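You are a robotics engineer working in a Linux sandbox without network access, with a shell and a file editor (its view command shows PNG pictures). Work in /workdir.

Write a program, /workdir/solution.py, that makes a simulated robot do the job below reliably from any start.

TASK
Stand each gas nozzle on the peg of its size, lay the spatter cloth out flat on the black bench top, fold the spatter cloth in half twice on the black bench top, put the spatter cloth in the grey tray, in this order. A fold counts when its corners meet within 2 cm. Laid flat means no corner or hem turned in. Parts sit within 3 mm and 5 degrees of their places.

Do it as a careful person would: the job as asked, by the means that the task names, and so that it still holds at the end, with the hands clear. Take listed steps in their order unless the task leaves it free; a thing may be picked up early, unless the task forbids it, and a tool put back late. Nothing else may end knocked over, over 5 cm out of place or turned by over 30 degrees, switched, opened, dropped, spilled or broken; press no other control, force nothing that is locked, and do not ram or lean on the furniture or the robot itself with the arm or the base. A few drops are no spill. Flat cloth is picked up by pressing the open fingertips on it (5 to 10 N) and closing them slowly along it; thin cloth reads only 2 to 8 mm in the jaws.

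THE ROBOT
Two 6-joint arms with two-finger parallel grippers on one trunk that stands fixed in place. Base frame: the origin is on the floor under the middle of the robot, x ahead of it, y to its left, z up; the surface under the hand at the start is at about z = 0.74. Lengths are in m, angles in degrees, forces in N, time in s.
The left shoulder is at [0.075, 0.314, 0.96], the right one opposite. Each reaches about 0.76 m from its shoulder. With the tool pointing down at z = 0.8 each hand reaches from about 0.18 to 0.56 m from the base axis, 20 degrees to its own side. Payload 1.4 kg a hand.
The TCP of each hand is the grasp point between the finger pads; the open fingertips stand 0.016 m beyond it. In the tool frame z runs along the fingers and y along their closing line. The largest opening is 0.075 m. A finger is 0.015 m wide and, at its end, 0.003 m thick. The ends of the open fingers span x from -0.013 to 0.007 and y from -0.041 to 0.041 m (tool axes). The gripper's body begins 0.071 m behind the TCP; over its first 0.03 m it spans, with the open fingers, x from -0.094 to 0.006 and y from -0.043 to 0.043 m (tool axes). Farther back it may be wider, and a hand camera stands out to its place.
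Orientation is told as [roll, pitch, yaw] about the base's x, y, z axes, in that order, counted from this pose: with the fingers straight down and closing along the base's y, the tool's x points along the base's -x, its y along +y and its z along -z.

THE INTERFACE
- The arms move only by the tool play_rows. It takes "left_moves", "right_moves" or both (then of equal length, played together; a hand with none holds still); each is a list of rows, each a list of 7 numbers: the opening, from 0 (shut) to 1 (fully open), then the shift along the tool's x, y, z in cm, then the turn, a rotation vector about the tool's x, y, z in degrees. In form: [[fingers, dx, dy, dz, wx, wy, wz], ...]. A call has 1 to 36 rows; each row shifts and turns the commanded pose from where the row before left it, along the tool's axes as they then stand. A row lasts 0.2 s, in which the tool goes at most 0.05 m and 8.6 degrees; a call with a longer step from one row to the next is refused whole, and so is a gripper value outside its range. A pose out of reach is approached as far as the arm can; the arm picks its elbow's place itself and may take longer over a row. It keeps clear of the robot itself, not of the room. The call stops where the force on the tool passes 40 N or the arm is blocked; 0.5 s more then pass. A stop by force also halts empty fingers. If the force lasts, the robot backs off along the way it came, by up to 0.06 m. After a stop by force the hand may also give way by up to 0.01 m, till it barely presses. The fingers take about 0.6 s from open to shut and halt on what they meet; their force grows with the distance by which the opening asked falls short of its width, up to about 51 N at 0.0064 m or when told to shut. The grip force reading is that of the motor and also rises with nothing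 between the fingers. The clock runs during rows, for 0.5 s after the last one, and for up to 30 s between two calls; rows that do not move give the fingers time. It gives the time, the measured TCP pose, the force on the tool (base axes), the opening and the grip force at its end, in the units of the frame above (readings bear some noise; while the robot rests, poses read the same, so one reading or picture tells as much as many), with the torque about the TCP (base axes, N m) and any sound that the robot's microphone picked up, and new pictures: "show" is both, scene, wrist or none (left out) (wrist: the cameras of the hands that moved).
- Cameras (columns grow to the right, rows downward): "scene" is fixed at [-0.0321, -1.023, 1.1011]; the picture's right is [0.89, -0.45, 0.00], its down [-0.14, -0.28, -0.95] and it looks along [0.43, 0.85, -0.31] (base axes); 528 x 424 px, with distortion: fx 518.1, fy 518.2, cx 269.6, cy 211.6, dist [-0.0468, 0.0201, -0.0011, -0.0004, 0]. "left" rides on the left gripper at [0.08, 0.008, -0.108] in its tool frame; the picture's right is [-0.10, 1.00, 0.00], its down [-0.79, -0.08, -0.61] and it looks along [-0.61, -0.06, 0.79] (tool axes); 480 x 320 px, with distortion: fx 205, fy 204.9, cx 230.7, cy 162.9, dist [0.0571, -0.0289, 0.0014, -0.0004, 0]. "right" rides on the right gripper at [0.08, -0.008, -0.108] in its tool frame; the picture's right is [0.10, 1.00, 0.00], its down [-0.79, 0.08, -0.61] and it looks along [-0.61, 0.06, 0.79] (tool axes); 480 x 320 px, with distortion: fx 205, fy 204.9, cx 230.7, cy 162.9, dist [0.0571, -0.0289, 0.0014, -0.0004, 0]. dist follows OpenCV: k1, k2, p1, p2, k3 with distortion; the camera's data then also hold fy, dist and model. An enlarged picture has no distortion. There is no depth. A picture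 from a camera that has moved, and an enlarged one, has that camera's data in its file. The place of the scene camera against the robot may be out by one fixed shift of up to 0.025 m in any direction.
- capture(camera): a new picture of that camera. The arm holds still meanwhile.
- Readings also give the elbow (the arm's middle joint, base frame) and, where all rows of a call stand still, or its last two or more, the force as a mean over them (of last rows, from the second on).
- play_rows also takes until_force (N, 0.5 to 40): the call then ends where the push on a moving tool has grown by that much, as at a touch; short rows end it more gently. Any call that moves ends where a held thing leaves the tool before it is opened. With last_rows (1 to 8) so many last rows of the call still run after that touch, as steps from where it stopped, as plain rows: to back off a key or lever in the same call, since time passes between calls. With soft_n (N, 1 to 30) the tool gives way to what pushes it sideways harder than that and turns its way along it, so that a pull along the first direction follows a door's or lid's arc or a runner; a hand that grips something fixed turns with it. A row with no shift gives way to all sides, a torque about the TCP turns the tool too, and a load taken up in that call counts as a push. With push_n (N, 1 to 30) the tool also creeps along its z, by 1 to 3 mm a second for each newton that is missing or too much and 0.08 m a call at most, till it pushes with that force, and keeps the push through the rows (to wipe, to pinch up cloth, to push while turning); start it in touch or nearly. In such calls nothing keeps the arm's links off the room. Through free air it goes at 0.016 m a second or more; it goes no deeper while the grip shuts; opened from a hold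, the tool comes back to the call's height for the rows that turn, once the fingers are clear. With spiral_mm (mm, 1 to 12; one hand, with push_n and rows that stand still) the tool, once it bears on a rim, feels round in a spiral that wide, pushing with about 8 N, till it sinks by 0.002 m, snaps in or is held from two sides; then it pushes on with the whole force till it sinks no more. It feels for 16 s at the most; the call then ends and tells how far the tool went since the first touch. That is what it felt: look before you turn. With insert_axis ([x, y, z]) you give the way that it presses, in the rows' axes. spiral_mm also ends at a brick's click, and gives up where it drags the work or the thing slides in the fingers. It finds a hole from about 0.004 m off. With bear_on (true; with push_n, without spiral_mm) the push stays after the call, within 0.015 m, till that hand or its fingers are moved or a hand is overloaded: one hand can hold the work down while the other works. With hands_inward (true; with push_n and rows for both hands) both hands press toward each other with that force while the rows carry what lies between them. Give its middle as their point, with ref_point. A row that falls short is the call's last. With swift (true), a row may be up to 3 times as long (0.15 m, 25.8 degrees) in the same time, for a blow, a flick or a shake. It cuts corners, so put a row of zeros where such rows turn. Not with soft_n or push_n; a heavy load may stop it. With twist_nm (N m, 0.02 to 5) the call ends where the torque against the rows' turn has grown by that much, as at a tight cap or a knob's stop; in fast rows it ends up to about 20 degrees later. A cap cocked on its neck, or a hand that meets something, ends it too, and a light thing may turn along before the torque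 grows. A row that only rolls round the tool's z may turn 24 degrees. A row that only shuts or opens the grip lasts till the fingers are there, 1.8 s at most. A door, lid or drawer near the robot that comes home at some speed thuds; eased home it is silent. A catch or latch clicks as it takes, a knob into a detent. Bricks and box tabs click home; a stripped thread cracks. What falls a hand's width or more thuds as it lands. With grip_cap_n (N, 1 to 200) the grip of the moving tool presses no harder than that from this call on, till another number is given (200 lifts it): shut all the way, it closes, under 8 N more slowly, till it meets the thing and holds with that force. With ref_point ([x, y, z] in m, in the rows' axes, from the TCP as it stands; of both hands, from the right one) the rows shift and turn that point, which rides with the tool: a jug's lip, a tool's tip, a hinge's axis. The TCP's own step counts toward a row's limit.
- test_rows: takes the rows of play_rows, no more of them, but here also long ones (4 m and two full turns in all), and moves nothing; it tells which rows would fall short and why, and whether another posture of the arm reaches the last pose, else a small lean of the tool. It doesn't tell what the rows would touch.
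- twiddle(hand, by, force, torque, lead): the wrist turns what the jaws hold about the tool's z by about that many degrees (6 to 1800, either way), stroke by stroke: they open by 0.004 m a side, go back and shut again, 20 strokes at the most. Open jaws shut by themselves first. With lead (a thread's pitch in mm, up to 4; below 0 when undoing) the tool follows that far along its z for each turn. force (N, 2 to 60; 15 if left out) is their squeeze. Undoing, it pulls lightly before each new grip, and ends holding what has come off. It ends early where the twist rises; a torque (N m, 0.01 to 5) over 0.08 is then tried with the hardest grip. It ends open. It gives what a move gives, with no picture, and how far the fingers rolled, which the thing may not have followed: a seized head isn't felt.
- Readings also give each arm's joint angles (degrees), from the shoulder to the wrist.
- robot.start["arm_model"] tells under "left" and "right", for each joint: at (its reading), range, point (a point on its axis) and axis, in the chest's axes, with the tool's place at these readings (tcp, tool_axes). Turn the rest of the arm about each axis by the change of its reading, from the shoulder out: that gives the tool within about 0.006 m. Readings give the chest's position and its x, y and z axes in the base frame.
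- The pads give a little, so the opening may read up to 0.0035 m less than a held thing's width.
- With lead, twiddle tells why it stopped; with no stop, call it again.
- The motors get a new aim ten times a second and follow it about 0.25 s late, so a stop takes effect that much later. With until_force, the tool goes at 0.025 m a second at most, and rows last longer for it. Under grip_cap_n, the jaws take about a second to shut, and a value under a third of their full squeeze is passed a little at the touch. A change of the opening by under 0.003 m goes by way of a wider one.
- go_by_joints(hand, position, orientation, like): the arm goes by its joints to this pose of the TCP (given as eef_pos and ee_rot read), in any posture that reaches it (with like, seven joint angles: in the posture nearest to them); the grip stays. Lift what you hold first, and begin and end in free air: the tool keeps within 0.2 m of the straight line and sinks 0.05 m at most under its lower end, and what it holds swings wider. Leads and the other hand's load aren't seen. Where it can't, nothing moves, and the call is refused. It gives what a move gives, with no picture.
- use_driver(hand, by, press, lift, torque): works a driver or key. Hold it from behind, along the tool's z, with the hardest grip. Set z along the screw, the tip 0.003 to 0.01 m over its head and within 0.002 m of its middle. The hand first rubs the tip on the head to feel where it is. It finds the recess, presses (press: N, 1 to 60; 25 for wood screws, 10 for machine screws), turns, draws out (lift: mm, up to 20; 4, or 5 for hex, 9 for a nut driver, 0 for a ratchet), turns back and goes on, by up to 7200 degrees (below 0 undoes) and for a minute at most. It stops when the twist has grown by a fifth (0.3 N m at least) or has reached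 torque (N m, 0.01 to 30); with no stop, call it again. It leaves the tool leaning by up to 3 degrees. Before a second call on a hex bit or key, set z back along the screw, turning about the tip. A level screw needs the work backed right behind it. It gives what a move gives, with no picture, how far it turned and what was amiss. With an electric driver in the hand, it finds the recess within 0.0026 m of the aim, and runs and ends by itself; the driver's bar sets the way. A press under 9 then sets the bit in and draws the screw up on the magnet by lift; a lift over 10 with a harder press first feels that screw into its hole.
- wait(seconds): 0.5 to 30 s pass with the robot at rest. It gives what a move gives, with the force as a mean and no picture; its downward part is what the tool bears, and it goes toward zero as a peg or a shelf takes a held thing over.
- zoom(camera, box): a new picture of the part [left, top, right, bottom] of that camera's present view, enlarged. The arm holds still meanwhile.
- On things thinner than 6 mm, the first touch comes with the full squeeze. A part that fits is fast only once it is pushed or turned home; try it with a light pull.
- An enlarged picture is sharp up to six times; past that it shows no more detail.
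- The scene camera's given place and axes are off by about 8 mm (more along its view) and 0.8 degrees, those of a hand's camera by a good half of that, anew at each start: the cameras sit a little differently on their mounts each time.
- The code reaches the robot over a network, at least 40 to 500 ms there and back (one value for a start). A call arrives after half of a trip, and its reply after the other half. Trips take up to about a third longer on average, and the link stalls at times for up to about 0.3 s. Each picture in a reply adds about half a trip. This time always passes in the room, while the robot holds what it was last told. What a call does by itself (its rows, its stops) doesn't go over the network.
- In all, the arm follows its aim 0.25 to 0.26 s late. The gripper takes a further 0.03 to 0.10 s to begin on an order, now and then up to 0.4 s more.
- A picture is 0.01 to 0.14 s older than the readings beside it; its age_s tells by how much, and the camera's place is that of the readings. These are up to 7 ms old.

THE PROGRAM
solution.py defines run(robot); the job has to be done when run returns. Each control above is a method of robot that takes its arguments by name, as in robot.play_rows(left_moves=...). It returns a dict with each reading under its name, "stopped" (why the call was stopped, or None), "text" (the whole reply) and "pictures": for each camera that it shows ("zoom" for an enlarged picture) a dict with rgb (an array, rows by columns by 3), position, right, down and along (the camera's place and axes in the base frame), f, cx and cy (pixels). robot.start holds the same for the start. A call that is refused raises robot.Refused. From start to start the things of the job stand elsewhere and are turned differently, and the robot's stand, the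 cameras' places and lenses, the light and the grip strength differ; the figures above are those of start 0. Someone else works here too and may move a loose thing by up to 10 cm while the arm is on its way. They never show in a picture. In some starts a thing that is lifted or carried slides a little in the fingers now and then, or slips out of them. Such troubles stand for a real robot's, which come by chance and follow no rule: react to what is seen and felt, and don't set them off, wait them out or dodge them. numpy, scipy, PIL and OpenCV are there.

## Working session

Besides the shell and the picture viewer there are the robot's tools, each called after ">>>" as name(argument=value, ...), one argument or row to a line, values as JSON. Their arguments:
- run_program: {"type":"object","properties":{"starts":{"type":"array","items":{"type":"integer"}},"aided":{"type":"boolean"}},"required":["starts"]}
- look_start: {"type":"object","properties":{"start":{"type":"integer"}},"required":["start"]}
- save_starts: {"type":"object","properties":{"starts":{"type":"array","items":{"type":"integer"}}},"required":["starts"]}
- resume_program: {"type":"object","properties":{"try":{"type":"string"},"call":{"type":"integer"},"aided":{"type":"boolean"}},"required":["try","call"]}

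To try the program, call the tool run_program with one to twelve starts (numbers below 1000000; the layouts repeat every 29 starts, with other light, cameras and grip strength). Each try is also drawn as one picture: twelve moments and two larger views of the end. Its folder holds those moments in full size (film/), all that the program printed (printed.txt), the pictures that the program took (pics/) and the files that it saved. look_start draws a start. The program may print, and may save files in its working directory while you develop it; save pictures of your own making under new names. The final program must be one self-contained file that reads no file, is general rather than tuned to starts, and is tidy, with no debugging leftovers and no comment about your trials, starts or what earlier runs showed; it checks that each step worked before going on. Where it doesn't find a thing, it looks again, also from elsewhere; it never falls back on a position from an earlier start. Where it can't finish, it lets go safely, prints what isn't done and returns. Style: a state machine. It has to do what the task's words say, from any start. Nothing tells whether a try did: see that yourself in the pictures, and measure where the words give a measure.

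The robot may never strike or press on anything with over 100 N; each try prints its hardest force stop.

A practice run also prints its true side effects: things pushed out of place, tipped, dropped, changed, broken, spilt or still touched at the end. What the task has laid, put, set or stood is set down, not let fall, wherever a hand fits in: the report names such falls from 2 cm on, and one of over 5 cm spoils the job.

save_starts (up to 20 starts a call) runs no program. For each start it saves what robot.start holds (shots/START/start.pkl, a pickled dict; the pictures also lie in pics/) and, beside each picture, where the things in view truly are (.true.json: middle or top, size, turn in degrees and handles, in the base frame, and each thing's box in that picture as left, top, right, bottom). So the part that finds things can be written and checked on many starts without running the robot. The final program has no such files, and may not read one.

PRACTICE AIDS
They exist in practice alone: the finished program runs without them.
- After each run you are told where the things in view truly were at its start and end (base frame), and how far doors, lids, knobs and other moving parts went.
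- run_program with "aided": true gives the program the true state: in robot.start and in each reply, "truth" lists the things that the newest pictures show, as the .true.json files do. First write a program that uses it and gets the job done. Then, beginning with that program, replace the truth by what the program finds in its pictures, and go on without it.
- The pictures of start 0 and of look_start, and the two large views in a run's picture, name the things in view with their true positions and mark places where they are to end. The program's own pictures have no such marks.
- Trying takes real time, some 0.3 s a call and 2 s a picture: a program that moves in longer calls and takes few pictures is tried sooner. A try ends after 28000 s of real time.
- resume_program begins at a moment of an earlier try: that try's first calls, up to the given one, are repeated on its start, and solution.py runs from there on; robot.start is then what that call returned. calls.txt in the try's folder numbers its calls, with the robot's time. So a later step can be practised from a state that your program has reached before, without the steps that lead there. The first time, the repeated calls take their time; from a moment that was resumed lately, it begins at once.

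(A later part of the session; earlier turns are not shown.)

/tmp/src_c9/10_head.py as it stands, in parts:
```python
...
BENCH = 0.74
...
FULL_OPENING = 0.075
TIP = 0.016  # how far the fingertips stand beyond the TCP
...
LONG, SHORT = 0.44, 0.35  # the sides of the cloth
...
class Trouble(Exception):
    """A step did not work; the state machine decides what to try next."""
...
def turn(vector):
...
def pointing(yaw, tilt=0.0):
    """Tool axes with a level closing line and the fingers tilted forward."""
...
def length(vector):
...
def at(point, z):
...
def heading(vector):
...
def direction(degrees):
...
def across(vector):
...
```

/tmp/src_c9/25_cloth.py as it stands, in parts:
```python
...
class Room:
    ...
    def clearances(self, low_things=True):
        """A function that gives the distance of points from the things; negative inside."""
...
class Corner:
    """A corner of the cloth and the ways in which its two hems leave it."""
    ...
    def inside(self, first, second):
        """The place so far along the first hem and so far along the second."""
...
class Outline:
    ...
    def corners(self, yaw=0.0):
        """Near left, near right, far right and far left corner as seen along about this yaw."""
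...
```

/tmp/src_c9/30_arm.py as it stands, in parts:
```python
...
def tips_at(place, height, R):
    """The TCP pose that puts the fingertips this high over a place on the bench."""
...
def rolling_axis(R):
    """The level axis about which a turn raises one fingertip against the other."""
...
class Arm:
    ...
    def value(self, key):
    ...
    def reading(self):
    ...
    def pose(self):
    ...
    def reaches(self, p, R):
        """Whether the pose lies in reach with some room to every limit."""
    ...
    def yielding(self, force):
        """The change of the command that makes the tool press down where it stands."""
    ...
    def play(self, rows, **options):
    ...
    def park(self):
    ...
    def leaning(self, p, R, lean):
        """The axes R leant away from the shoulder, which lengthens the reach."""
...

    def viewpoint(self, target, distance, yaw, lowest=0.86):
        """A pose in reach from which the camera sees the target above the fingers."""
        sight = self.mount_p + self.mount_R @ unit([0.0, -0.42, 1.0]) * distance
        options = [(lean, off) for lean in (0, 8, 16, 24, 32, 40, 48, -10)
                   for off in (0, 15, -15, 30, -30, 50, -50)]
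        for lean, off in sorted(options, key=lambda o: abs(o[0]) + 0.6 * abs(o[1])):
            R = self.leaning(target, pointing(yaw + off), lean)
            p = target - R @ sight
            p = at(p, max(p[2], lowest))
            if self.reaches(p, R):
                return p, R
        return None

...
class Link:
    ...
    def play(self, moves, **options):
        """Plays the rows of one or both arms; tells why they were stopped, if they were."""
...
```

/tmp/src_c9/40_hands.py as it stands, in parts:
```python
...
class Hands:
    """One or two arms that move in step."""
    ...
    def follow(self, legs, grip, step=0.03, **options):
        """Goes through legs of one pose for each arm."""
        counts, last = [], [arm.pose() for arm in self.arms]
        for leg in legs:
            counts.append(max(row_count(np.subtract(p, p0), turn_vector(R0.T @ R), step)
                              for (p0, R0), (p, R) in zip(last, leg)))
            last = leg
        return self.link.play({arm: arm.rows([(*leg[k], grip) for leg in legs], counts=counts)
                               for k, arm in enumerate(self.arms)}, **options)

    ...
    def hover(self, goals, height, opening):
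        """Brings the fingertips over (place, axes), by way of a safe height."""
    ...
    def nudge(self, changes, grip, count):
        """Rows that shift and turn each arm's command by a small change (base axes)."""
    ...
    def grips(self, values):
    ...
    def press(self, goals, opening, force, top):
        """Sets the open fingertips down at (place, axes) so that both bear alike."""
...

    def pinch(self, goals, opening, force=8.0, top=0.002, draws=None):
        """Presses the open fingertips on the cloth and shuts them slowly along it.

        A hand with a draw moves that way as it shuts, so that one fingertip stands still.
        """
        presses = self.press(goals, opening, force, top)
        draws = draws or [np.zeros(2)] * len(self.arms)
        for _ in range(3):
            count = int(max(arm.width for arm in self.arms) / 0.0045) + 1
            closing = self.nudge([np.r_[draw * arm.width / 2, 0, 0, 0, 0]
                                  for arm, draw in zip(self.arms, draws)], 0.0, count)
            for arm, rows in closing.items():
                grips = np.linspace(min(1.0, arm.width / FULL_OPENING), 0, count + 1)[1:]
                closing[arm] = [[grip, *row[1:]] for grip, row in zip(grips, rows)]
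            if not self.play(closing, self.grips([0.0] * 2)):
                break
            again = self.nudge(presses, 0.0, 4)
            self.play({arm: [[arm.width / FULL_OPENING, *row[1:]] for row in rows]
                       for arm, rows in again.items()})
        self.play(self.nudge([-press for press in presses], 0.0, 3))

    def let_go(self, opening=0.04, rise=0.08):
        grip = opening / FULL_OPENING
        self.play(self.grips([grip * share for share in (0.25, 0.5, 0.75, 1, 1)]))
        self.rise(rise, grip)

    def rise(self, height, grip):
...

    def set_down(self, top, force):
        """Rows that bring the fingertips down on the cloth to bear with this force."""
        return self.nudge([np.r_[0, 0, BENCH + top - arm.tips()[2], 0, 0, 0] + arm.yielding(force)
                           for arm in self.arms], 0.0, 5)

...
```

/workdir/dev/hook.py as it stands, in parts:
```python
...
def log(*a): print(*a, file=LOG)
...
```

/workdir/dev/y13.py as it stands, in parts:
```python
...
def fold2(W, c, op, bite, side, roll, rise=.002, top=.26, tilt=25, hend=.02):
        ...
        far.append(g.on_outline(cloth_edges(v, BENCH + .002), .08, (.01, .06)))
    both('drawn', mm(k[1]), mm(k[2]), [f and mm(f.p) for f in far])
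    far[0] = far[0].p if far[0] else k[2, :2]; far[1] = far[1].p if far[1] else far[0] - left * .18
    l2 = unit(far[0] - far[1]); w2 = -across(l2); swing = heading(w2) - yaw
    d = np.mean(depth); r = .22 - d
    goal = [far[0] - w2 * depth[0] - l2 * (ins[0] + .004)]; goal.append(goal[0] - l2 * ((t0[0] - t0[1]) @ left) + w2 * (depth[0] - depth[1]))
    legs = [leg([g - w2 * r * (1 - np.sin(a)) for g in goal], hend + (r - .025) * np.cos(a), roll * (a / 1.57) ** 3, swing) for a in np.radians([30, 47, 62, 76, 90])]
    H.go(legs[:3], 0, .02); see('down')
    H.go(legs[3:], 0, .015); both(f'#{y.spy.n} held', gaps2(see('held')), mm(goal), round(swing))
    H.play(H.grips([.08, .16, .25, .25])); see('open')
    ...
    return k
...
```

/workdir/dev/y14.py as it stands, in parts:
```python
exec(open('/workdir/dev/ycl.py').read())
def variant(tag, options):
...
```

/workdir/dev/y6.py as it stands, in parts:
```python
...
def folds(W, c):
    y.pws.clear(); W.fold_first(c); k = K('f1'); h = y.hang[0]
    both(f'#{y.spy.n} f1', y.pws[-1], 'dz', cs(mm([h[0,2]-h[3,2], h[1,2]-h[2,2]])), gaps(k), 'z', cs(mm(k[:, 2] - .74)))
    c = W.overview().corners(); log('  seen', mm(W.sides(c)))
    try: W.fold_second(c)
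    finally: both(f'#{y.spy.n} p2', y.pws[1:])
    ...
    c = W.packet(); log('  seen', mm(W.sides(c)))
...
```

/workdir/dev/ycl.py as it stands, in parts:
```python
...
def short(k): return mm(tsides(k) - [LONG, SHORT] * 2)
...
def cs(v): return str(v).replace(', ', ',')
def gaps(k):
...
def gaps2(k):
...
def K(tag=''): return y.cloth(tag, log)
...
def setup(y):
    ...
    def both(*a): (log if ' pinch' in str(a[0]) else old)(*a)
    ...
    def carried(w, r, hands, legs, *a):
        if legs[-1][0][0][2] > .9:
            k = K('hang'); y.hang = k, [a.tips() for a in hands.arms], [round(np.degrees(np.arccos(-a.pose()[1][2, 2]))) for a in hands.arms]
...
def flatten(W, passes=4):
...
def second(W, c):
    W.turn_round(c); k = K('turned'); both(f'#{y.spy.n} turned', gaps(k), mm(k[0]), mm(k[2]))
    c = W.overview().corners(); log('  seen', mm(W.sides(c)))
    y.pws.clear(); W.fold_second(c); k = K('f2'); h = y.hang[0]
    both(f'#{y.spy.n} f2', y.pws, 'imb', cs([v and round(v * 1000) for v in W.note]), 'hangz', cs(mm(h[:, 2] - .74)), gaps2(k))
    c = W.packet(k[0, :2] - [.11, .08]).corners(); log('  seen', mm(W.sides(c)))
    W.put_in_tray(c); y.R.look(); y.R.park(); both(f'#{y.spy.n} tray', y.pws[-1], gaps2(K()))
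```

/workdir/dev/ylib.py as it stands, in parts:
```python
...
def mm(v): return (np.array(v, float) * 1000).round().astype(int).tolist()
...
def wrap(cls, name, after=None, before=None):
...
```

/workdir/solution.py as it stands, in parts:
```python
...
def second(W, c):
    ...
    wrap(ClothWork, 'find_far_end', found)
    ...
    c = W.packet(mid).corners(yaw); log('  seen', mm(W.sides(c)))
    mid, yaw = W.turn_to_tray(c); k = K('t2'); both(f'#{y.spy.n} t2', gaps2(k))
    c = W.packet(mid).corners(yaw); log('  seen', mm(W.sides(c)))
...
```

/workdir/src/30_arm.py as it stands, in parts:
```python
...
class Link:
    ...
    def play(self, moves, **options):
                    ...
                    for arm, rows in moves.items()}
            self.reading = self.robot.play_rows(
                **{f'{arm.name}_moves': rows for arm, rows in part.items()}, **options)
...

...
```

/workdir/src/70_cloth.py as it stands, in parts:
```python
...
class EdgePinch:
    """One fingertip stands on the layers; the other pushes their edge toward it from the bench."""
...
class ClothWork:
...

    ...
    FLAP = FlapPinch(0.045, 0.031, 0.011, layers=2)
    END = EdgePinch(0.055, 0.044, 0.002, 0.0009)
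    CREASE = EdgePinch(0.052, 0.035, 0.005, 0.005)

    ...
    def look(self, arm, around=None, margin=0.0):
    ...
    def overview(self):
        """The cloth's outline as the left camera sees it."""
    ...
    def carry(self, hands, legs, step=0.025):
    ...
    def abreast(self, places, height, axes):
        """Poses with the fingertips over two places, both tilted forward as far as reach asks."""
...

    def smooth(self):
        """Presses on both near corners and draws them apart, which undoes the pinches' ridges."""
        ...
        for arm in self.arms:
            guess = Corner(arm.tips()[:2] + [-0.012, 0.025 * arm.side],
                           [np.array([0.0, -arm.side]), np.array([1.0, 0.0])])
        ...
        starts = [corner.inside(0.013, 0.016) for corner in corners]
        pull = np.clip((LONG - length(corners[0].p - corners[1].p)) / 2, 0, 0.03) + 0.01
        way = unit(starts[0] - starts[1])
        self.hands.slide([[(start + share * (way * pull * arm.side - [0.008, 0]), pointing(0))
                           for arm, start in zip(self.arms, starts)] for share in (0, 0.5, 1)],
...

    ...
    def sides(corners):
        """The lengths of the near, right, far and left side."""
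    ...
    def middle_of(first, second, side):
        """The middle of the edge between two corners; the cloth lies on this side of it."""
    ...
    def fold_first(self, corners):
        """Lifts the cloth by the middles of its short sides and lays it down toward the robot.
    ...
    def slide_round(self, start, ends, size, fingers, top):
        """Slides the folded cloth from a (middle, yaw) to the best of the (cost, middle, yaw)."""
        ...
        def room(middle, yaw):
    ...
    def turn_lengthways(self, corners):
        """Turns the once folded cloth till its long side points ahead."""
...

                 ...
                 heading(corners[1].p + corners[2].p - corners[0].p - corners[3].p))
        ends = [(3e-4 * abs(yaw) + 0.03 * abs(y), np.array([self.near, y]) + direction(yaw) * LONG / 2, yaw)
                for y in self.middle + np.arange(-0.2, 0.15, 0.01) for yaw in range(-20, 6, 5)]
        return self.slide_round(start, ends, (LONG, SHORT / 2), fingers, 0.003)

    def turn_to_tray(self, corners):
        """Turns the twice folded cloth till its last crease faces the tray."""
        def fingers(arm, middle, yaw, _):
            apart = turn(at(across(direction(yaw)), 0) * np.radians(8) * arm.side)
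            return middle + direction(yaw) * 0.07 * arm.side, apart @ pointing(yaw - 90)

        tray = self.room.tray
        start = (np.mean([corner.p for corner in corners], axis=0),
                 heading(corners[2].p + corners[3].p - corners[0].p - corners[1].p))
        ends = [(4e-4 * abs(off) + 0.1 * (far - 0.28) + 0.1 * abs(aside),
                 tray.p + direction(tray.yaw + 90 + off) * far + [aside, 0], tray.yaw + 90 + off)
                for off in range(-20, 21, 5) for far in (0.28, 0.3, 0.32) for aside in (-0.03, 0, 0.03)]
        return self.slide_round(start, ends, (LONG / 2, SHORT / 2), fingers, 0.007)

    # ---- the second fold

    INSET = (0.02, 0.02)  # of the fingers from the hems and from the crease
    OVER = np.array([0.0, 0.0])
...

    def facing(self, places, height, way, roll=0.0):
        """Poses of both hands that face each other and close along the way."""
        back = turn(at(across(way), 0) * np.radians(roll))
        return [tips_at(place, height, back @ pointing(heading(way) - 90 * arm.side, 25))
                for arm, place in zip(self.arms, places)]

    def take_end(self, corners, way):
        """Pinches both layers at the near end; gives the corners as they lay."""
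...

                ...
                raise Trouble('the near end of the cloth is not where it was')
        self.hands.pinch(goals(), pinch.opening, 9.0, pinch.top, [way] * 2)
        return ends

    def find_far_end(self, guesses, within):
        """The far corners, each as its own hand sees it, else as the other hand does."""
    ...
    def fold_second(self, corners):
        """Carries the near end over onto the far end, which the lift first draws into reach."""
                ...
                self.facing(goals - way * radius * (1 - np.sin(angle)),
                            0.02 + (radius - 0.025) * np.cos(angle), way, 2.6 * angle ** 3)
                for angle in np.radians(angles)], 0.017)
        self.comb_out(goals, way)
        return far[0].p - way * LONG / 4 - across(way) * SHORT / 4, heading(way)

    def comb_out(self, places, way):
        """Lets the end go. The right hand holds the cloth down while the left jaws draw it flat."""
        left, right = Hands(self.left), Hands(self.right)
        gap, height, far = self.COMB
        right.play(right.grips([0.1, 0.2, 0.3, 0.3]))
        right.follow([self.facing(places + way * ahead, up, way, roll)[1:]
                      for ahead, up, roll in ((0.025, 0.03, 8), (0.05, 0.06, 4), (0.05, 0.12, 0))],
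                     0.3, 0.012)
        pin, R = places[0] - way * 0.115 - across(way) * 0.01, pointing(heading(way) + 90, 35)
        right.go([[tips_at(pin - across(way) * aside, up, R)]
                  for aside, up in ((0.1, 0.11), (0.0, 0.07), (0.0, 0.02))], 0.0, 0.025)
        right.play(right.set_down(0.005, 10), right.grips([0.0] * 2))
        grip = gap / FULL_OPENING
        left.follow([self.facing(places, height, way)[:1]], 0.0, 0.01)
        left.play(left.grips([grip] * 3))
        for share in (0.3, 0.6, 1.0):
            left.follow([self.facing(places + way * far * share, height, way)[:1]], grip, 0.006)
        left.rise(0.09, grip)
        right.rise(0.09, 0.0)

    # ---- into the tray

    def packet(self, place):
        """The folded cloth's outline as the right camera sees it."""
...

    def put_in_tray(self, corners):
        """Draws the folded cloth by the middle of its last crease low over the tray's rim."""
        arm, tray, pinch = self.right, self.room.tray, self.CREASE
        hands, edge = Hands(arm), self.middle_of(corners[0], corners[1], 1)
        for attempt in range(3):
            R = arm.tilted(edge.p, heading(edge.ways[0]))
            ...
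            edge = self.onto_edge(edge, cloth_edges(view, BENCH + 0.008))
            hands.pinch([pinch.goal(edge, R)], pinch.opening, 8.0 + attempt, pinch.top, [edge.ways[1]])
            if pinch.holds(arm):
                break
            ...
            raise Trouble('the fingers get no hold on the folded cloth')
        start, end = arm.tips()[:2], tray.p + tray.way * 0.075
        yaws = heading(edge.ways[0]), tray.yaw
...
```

```bash
cd /workdir; sed -n '/^#229 t2/,$p' runs/068_start10/log.txt | cut -c1-300 | sed 's/play_rows //; s/_moves//g' | grep -v "capture\|zoom" | tail -32 | cut -c1-260; python dev/pk.py a 4 .8 068_start10=#229,232,235,249,250,254,266,267,270,273
```

```text
#247 t=405.1 {'right': 14} | r [0.4745, -0.2882, 0.791] [-3.4, 3.8, -16.0] F[-3.6, -3.1, 7.9] w0.0 38.9 {'stops so far': 1}
#248 t=406.5 {'right': 3} | r [0.4825, -0.2765, 0.7901] [-0.7, 2.5, -16.2] F[0.4, -0.3, 0.2] w0.0 40.0 {'stops so far': 1}
#248 pinch [('r', 0.0)]
   tips off [[7, 20, 37]]
#250 held sides [73, 5, 198, 123] c0 [462, -128, 3] 0.26 58
   corners [[462, -128, 743], [431, -62, 741], [428, -59, 743], [541, -222, 751]]
#251 t=410.2 {'right': 5} | r [0.4842, -0.2727, 0.79] [0.4, 2.4, -16.2] F[0.5, 0.2, -0.8] w0.0519 0.0 {'stops so far': 1}
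#252 t=411.7 {'right': 3} | r [0.4815, -0.2724, 0.8226] [0.2, 3.1, -16.2] F[0.4, 0.3, -1.1] w0.0519 0.0 {'stops so far': 1}
#253 t=412.8 {'right': 1} | r [0.4782, -0.2958, 0.8313] [2.6, 0.1, -15.6] F[2.5, 0.2, -0.1] w0.0519 0.1 {'stops so far': 1}
#255 t=414.6 {'right': 2} | r [0.4758, -0.2956, 0.8045] [1.8, 0.3, -15.5] F[-2.2, 0.2, 0.8] w0.0519 0.0 {'stops so far': 1}
#256 t=416.1 {'right': 3} | r [0.477, -0.2924, 0.7684] [1.3, 0.9, -15.4] F[-1.0, -0.9, 1.1] w0.0519 0.1 {'stops so far': 1}
#257 t=417.1 {'right': 1} | r [0.4776, -0.2929, 0.7663] [1.2, 0.5, -15.8] F[2.6, 0.2, 1.9] w0.0519 0.1 {'stops so far': 1}
#258 t=420.4 {'right': 12} | r [0.4766, -0.2931, 0.7598] [0.7, 0.8, -15.8] F[-1.8, 0.7, 12.7] w0.0519 0.1 {'stops so far': 1}
#259 t=421.8 {'right': 3} | r [0.4768, -0.2929, 0.7602] [0.7, 0.8, -15.9] F[-1.5, -0.8, 7.6] w0.0519 0.0 {'stops so far': 1}
#260 t=423.3 {'right': 3} | r [0.4769, -0.2927, 0.7599] [-0.3, 0.8, -15.8] F[-0.2, -0.8, 8.6] w0.0519 0.0 {'stops so far': 1}
#261 t=424.8 {'right': 3} | r [0.4769, -0.2926, 0.7597] [-0.8, 0.9, -15.6] F[-2.1, -0.2, 8.0] w0.0519 0.1 {'stops so far': 1}
#262 t=428.4 {'right': 14} | r [0.4816, -0.2749, 0.7596] [-1.6, 1.3, -15.1] F[-3.8, -1.0, 8.3] w0.0062 52.2 {'stops so far': 1}
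#263 t=429.9 {'right': 3} | r [0.4825, -0.273, 0.7603] [-1.1, 1.2, -15.3] F[-2.7, -2.5, -0.3] w0.0062 51.4 {'stops so far': 1}
#263 pinch [('r', 6.2)]
   tips off [[6, 19, 7]]
#264 t=434.4 {'right': 18} | r [0.4761, -0.5019, 0.7934] [0.5, -0.3, -1.3] F[3.3, -2.1, -4.5] w0.0062 51.9 {'stops so far': 1}
#265 t=435.9 {'right': 2} | r [0.485, -0.5191, 0.7769] [-1.4, 1.7, -0.6] F[-3.4, 2.3, -2.5] w0.0062 52.0 {'stops so far': 1}
#267 held sides [78, 7, 200, 118] c0 [451, -359, 3] 0.26 51
   corners [[451, -359, 743], [401, -299, 741], [398, -297, 747], [534, -443, 749]]
#268 t=439.2 {'right': 5} | r [0.4927, -0.5387, 0.7895] [-6.9, 0.0, -0.5] F[0.5, -1.2, 0.8] w0.0296 0.1 {'stops so far': 1}
#269 t=441.1 {'right': 8} | r [0.4876, -0.5412, 0.8654] [-7.1, -0.6, -0.8] F[-1.4, -0.5, 0.1] w0.0296 0.0 {'right hand out of reach, approached as far as the arm can': 'row 5 (row 5: joint 4 at its end (1 is at the shoulder); short by 0.009 m and 0.0 degrees)'
#271 t=442.7 {'right': 8} | r [0.4795, -0.5352, 0.8622] [-5.7, 1.8, -0.7] F[1.2, -1.0, -0.2] w0.0296 0.0 {'right hand out of reach, approached as far as the arm can': 'row 1 (row 1: joint 4 at its end (1 is at the shoulder); short by 0.023 m and 0.0 degrees)',
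#272 t=445.2 {'right': 8} | r [0.2301, -0.4542, 0.9518] [-2.5, -0.8, -22.8] F[0.5, 0.1, 0.4] w0.0745 0.0 {'stops so far': 1}
#273  sides [78, 7, 200, 118] c0 [451, -359, 3] 0.27 50
   corners [[451, -359, 743], [401, -299, 741], [398, -296, 747], [534, -442, 749]]
#272 tray [6.2] max 200 0-1[50,-60] 3-2[136,-146] 0-3[-83,83] 1-2[3,-3] z[3,1,7,9]
real 940
```

View /workdir/view/a.png

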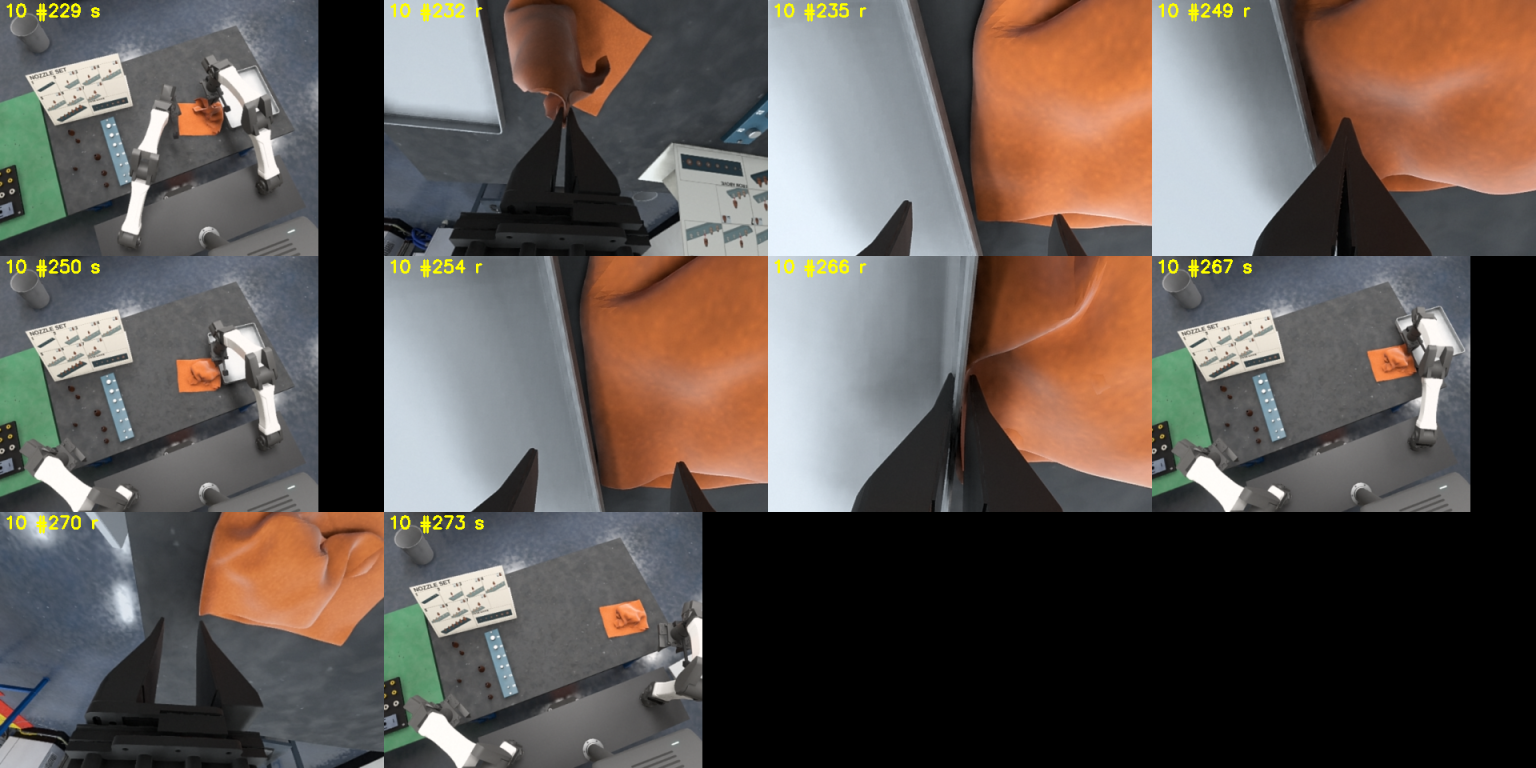

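```bash
cd /workdir; python - <<'E'
s = open('src/30_arm.py').read()
s = s.replace('''    def viewpoint(self,''', '''    def eased(self, p, R):
        """The pose leant about its fingertips as little as the reach asks."""
        tips = p + R[:, 2] * TIP
        for lean in range(0, 61, 3):
            axes = self.leaning(tips, R, lean)
            if self.reaches(tips - axes[:, 2] * TIP, axes):
                return tips - axes[:, 2] * TIP, axes
        return p, R

    def viewpoint(self,''')
open('src/30_arm.py', 'w').write(s)

s = open('src/40_hands.py').read()
s = s.replace('''        counts, last = [], [arm.pose() for arm in self.arms]
        for leg in legs:
''', '''        counts, last = [], [arm.pose() for arm in self.arms]
        legs = [[arm.eased(np.asarray(p, float), R) for arm, (p, R) in zip(self.arms, leg)] for leg in legs]
        for leg in legs:
''')
old = s[s.index('    def pinch(self'):s.index('    def let_go(')]
new = '''    def closing(self, arm, count, draw, rise):
        """Rows that shut the jaws; with a draw, that fingertip stands still and higher by the rise."""
        R, width = arm.reading()[1], arm.width
        widths = np.linspace(width, 0, count + 1)
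        rolls = np.diff(np.minimum(rise / np.maximum(widths, 0.001), 0.18)) * np.sign(R[:2, 1] @ draw)
        rows = []
        for grip, roll in zip(widths[1:] / FULL_OPENING, rolls):
            swing = rolling_axis(R) * roll
            shift = at(draw, 0) * width / 2 / count - np.cross(swing, R[:, 2] * TIP)
            rows.append([min(grip, 1.0), *(R.T @ shift * 100), *np.degrees(R.T @ swing)])
            R = turn(swing) @ R
        return rows

    def pinch(self, goals, opening, force=8.0, top=0.002, draws=None, rise=0.0):
        """Presses the open fingertips on the cloth and shuts them slowly along it."""
        presses = self.press(goals, opening, force, top)
        draws = draws or [np.zeros(2)] * len(self.arms)
        for _ in range(3):
            count = int(max(arm.width for arm in self.arms) / 0.0045) + 1
            closing = {arm: self.closing(arm, count, draw, rise) for arm, draw in zip(self.arms, draws)}
            if not self.play(closing, self.grips([0.0] * 2)):
                break
            again = self.nudge(presses, 0.0, 4)
            self.play({arm: [[arm.width / FULL_OPENING, *row[1:]] for row in rows]
                       for arm, rows in again.items()})
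        self.play(self.nudge([-press for press in presses], 0.0, 3))

'''
s = s.replace(old, new)
old = s[s.index('    def set_down(self'):]
new = '''    def set_down(self, goals, top, force):
        """Brings the shut fingertips down on the cloth at (place, axes) to bear with this force."""
        for _ in range(2):
            self.follow([[tips_at(place, top + 0.012, R) for place, R in goals]], 0.0, 0.015)
        changes = [np.r_[0, 0, BENCH + top - arm.tips()[2], 0, 0, 0] + arm.yielding(force)
                   for arm in self.arms]
        self.play(self.nudge(changes, 0.0, 5), self.grips([0.0] * 2))

    def lift_off(self, force, height=0.09):
        self.play(self.nudge([np.r_[0, 0, 0.006, 0, 0, 0] - arm.yielding(force)
                              for arm in self.arms], 0.0, 3))
        self.rise(height, 0.0)

    def slide(self, legs, top, force=4.0):
        """Presses the shut fingertips on the cloth and takes it through legs of (place, axes)."""
        self.hover(legs[0], 0.06, 0.0)
        self.set_down(legs[0], top, force)
        for leg in legs[1:]:
            lacks = [np.clip(force - arm.value('ft_force')[2], -4, 3) for arm in self.arms]
            goals = [tips_at(place, arm.tips()[2] - BENCH, R) for arm, (place, R) in zip(self.arms, leg)]
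            extra = [arm.yielding(0.7 * lack) for arm, lack in zip(self.arms, lacks)]
            self.follow([[(p + more[:3], turn(more[3:]) @ R)
                          for (p, R), more in zip(goals, extra)]], 0.0, 0.012)
        self.lift_off(force)
'''
s = s.replace(old, new)
open('src/40_hands.py', 'w').write(s)

s = open('src/70_cloth.py').read()
old = s[s.index('    DRAPE = '):s.index('    def smooth(')]
new = '''    # ahead of the near hem's place, height, narrowing of the span
    LIFT = [(0.12, 0.2, 0.0), (0.22, 0.34, 0.0), (0.35, 0.34, 0.0), (0.35, 0.31, 0.0)]
    DRAPE = [(0.26, 0.265, 0.0), (0.17, 0.2, 0.0), (0.09, 0.115, 0.0), (-0.005, 0.035, 0.0)]
    LAND = [(0.013, 0.009, 0.02)]
    PACE = 0.02

    def drape(self, span, leads):
        """Lifts the cloth by its near hem till it hangs, and lays it down toward the robot.

        The hands land moving inward, so that the corners beyond the fingers trail outward.
        """
        for path, step in ((self.LIFT, 0.03), (self.DRAPE, self.PACE), (self.LAND, 0.01)):
            self.carry(self.hands, [
                self.abreast([(self.near + x + lead * (height < 0.2), self.middle + arm.side * (span - less) / 2)
                              for arm, lead in zip(self.arms, leads)], height, [pointing(0)] * 2)
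                for x, height, less in path], step)
        self.hands.let_go(0.045, 0.07)

'''
s = s.replace(old, new)
s = s.replace('''            guess = Corner(arm.tips()[:2] + [-0.012, 0.025 * arm.side],''', '''            guess = Corner(arm.tips()[:2] + [-0.02, 0.025 * arm.side],''')
s = s.replace("- [0.008, 0]), pointing(0))", "- [0.012, 0]), pointing(0))")
s = s.replace("0, 0.03) + 0.01\n", "0, 0.04) + 0.01\n")
s = s.replace('''        ends = [(3e-4 * abs(yaw) + 0.03 * abs(y), np.array([self.near, y]) + direction(yaw) * LONG / 2, yaw)
                for y in self.middle + np.arange(-0.2, 0.15, 0.01) for yaw in range(-20, 6, 5)]
''', '''        ends = [(1e-4 * abs(yaw + 10) + 0.05 * abs(y),
                 np.array([self.near + np.sin(np.radians(-yaw)) * SHORT / 4 + direction(yaw)[0] * LONG / 2, y]), yaw)
                for y in self.middle + np.arange(-0.2, 0.15, 0.01) for yaw in range(-35, 1, 5)]
''')
s = s.replace("pointing(heading(way) - 90 * arm.side, 25))", "pointing(heading(way) - 90 * arm.side, 28))")
s = s.replace("INSET = (0.02, 0.02)", "INSET = (0.018, 0.02)")
s = s.replace("9.0, pinch.top, [way] * 2)", "9.0, pinch.top, [way * self.DRAW] * 2, pinch.rise)")
s = s.replace("    OVER = ", "    DRAW = 0.9\n    OVER = ")
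s = s.replace("EdgePinch(0.055, 0.044, 0.002, 0.0009)", "EdgePinch(0.055, 0.044, 0.0025, 0.0009)")
s = s.replace("way, 2.6 * angle ** 3)", "way)")
old = s[s.index('    def comb_out('):s.index('    # ---- into the tray')]
new = '''    def comb_out(self, places, way):
        """Lets the end go. The right hand holds the cloth down while the left jaws draw it flat."""
        left, right = Hands(self.left), Hands(self.right)
        gap, height, far = self.COMB
        self.hands.follow([self.facing(places, height, way)], 0.0, 0.01)
        right.play(right.grips([0.1, 0.2, 0.3, 0.3]))
        right.go([self.facing(places + way * ahead, up, way)[1:]
                  for ahead, up in ((0.02, 0.025), (0.04, 0.06), (0.04, 0.11))], 0.3, 0.012)
        pin, R = places[0] - way * 0.12 - across(way) * 0.01, pointing(heading(way) + 90, 30)
        right.go([[tips_at(pin - across(way) * aside, up, R)]
                  for aside, up in ((0.1, 0.11), (0.0, 0.07))], 0.0, 0.025)
        right.set_down([(pin, R)], 0.005, 7.0)
        grip = gap / FULL_OPENING
        left.play(left.grips([grip] * 3))
        for share in (0.3, 0.6, 1.0):
            left.follow([self.facing(places + way * far * share, height, way)[:1]], grip, 0.006)
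        left.rise(0.09, grip)
        right.lift_off(7.0)

'''
s = s.replace(old, new)
s = s.replace('''    def facing(self, places, height, way, roll=0.0):
        """Poses of both hands that face each other and close along the way."""
        back = turn(at(across(way), 0) * np.radians(roll))
        return [tips_at(place, height, back @ pointing(''', '''    def facing(self, places, height, way):
        """Poses of both hands that face each other and close along the way."""
        return [tips_at(place, height, pointing(''')
old = s[s.index('    def turn_to_tray('):s.index('    # ---- the second fold')]
new = '''    def turn_to_tray(self, corners):
        """Turns the twice folded cloth till its last crease faces the tray."""
        def fingers(arm, middle, yaw, share):
            apart = turn(at(across(direction(yaw)), 0) * np.radians(8) * arm.side)
            return middle + direction(yaw) * 0.075 * arm.side, apart @ pointing(yaw - 50)

        tray = self.room.tray
        start = (np.mean([corner.p for corner in corners], axis=0),
                 heading(corners[2].p + corners[3].p - corners[0].p - corners[1].p))
        ends = [(4e-4 * abs(off) + 0.1 * (far - 0.3) + 0.1 * abs(aside),
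                 tray.p + direction(tray.yaw + 90 + off) * far + [aside, 0], tray.yaw + 90 + off)
                for off in range(-20, 21, 5) for far in (0.3, 0.32) for aside in (-0.03, 0, 0.03)]
        return self.slide_round(start, ends, (LONG / 2, SHORT / 2), fingers, 0.005)

'''
s = s.replace(old, new)
s = s.replace('''    def put_in_tray(self, corners):''', '''    def put_in_tray(self, corners, side=0):''')
s = s.replace("self.middle_of(corners[0], corners[1], 1)\n", "self.middle_of(corners[side], corners[side + 1], 1)\n        if self.room.clearances()([edge.inside(0, -0.02)])[0] < 0.015:\n            raise Trouble('the folded cloth lies too near the tray')\n")
s = s.replace("8.0 + attempt, pinch.top, [edge.ways[1]])", "8.0 + attempt, pinch.top,\n                        [edge.ways[1] * self.DRAW], pinch.rise)")
s = s.replace("tray.p + tray.way * 0.075", "tray.p + tray.way * (0.075 - 0.015 * side)")
open('src/70_cloth.py', 'w').write(s)
E
cat > dev/y15.py <<'E'
exec(open('/workdir/dev/ycl.py').read())
STARTS = [1,2,3,5,6,9,10,14,16,17,20,21]
def ok2(k, lim=40): return max(length(a - b) for a in k for b in k) < lim / 1000
def second(W, c, side):
    end = W.turn_lengthways(c); k = K('turned'); both(f'#{y.spy.n} turned', gaps(k), round(end[1]))
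    c = W.overview().corners(end[1]); log('  seen', mm([q.p for q in c])); way = direction(end[1]); A = np.array([way, across(way)])
    def found(w, r, *a): k = K('far'); log('  far', [f and mm(f.p) for f in r], mm(k[1]), mm(k[2]))
    wrap(ClothWork, 'find_far_end', found)
    st = {}
    def step(h, r, *a, **kw):
        if 'k' in st:
            k = K('comb'); y.L.look([y.L.tips()], .09); len(h.arms) == 1 and h.arms[0] is y.L and y.R.look()
            log('  COMB', h.arms[0].name[0], cs([mm(A @ (q - st['k'][1])[:2]) + mm([q[2] - .74]) for q in k]), 'L', mm(A @ (y.L.tips() - st['k'][1])[:2]), mm(y.L.tips()[2] - .74))
    wrap(Hands, 'follow', step); wrap(Hands, 'set_down', step)
    def comb(w, *a): st['k'] = K('held'); [q.look([q.tips()], .06) for q in W.arms]; both(f'#{y.spy.n} held', y.pws[-1], y.ins)
    wrap(ClothWork, 'comb_out', before=comb)
    def ended(w, r, c, way): y.ins = cs([mm([(a.tips()[:2] - e.p) @ way, (e.p - a.tips()[:2]) @ across(way) * a.side]) for a, e in zip(w.arms, r)])
    wrap(ClothWork, 'take_end', ended)
    mid, yaw = W.fold_second(c); st.clear(); k = K('f2'); k[:, :2] = k[:, :2] @ A.T; both(f'#{y.spy.n} f2', gaps2(k))
    c = W.packet(mid).corners(yaw); log('  seen', mm(W.sides(c)))
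    if not ok2(k, 70): return
    if not side:
        mid, yaw = W.turn_to_tray(c); k = K('t2'); both(f'#{y.spy.n} t2', gaps2(k))
        c = W.packet(mid).corners(yaw); log('  seen', mm(W.sides(c)))
    W.put_in_tray(c, side); y.R.look(); y.R.park(); both(f'#{y.spy.n} tray', y.pws[-1], gaps2(K()))
def go(y):
    W = setup(y); i = STARTS.index(y.k)
    W.PACE = [.02, .048][i % 2]; side = i // 2 % 2
    W.COMB = [(.008, .014, .09), (.012, .011, .09), (.006, .011, .09)][i % 3]; both(W.PACE, W.COMB, side)
    c = flatten(W, 4); k = K()
    both('seen', cs(mm(W.sides(c) - [LONG, SHORT] * 2)), cs(mm([q.blunt for q in c])))
    if min(short(k)) < -25: return
    W.fold_first(c); k = K('f1'); both(f'#{y.spy.n} f1', gaps(k), 'imb', cs([v and round(v * 1000) for v in W.note]))
    c = W.overview().corners(); log('  seen', mm(W.sides(c)))
    second(W, c, side)
E
sed -i 's/if legs\[-1\]\[0\]\[0\]\[2\] > .9:/if legs[-1][0][0][2] > .99:/' dev/ycl.py; dev/y.sh dev/y15.py
```

```text
(no output)
```

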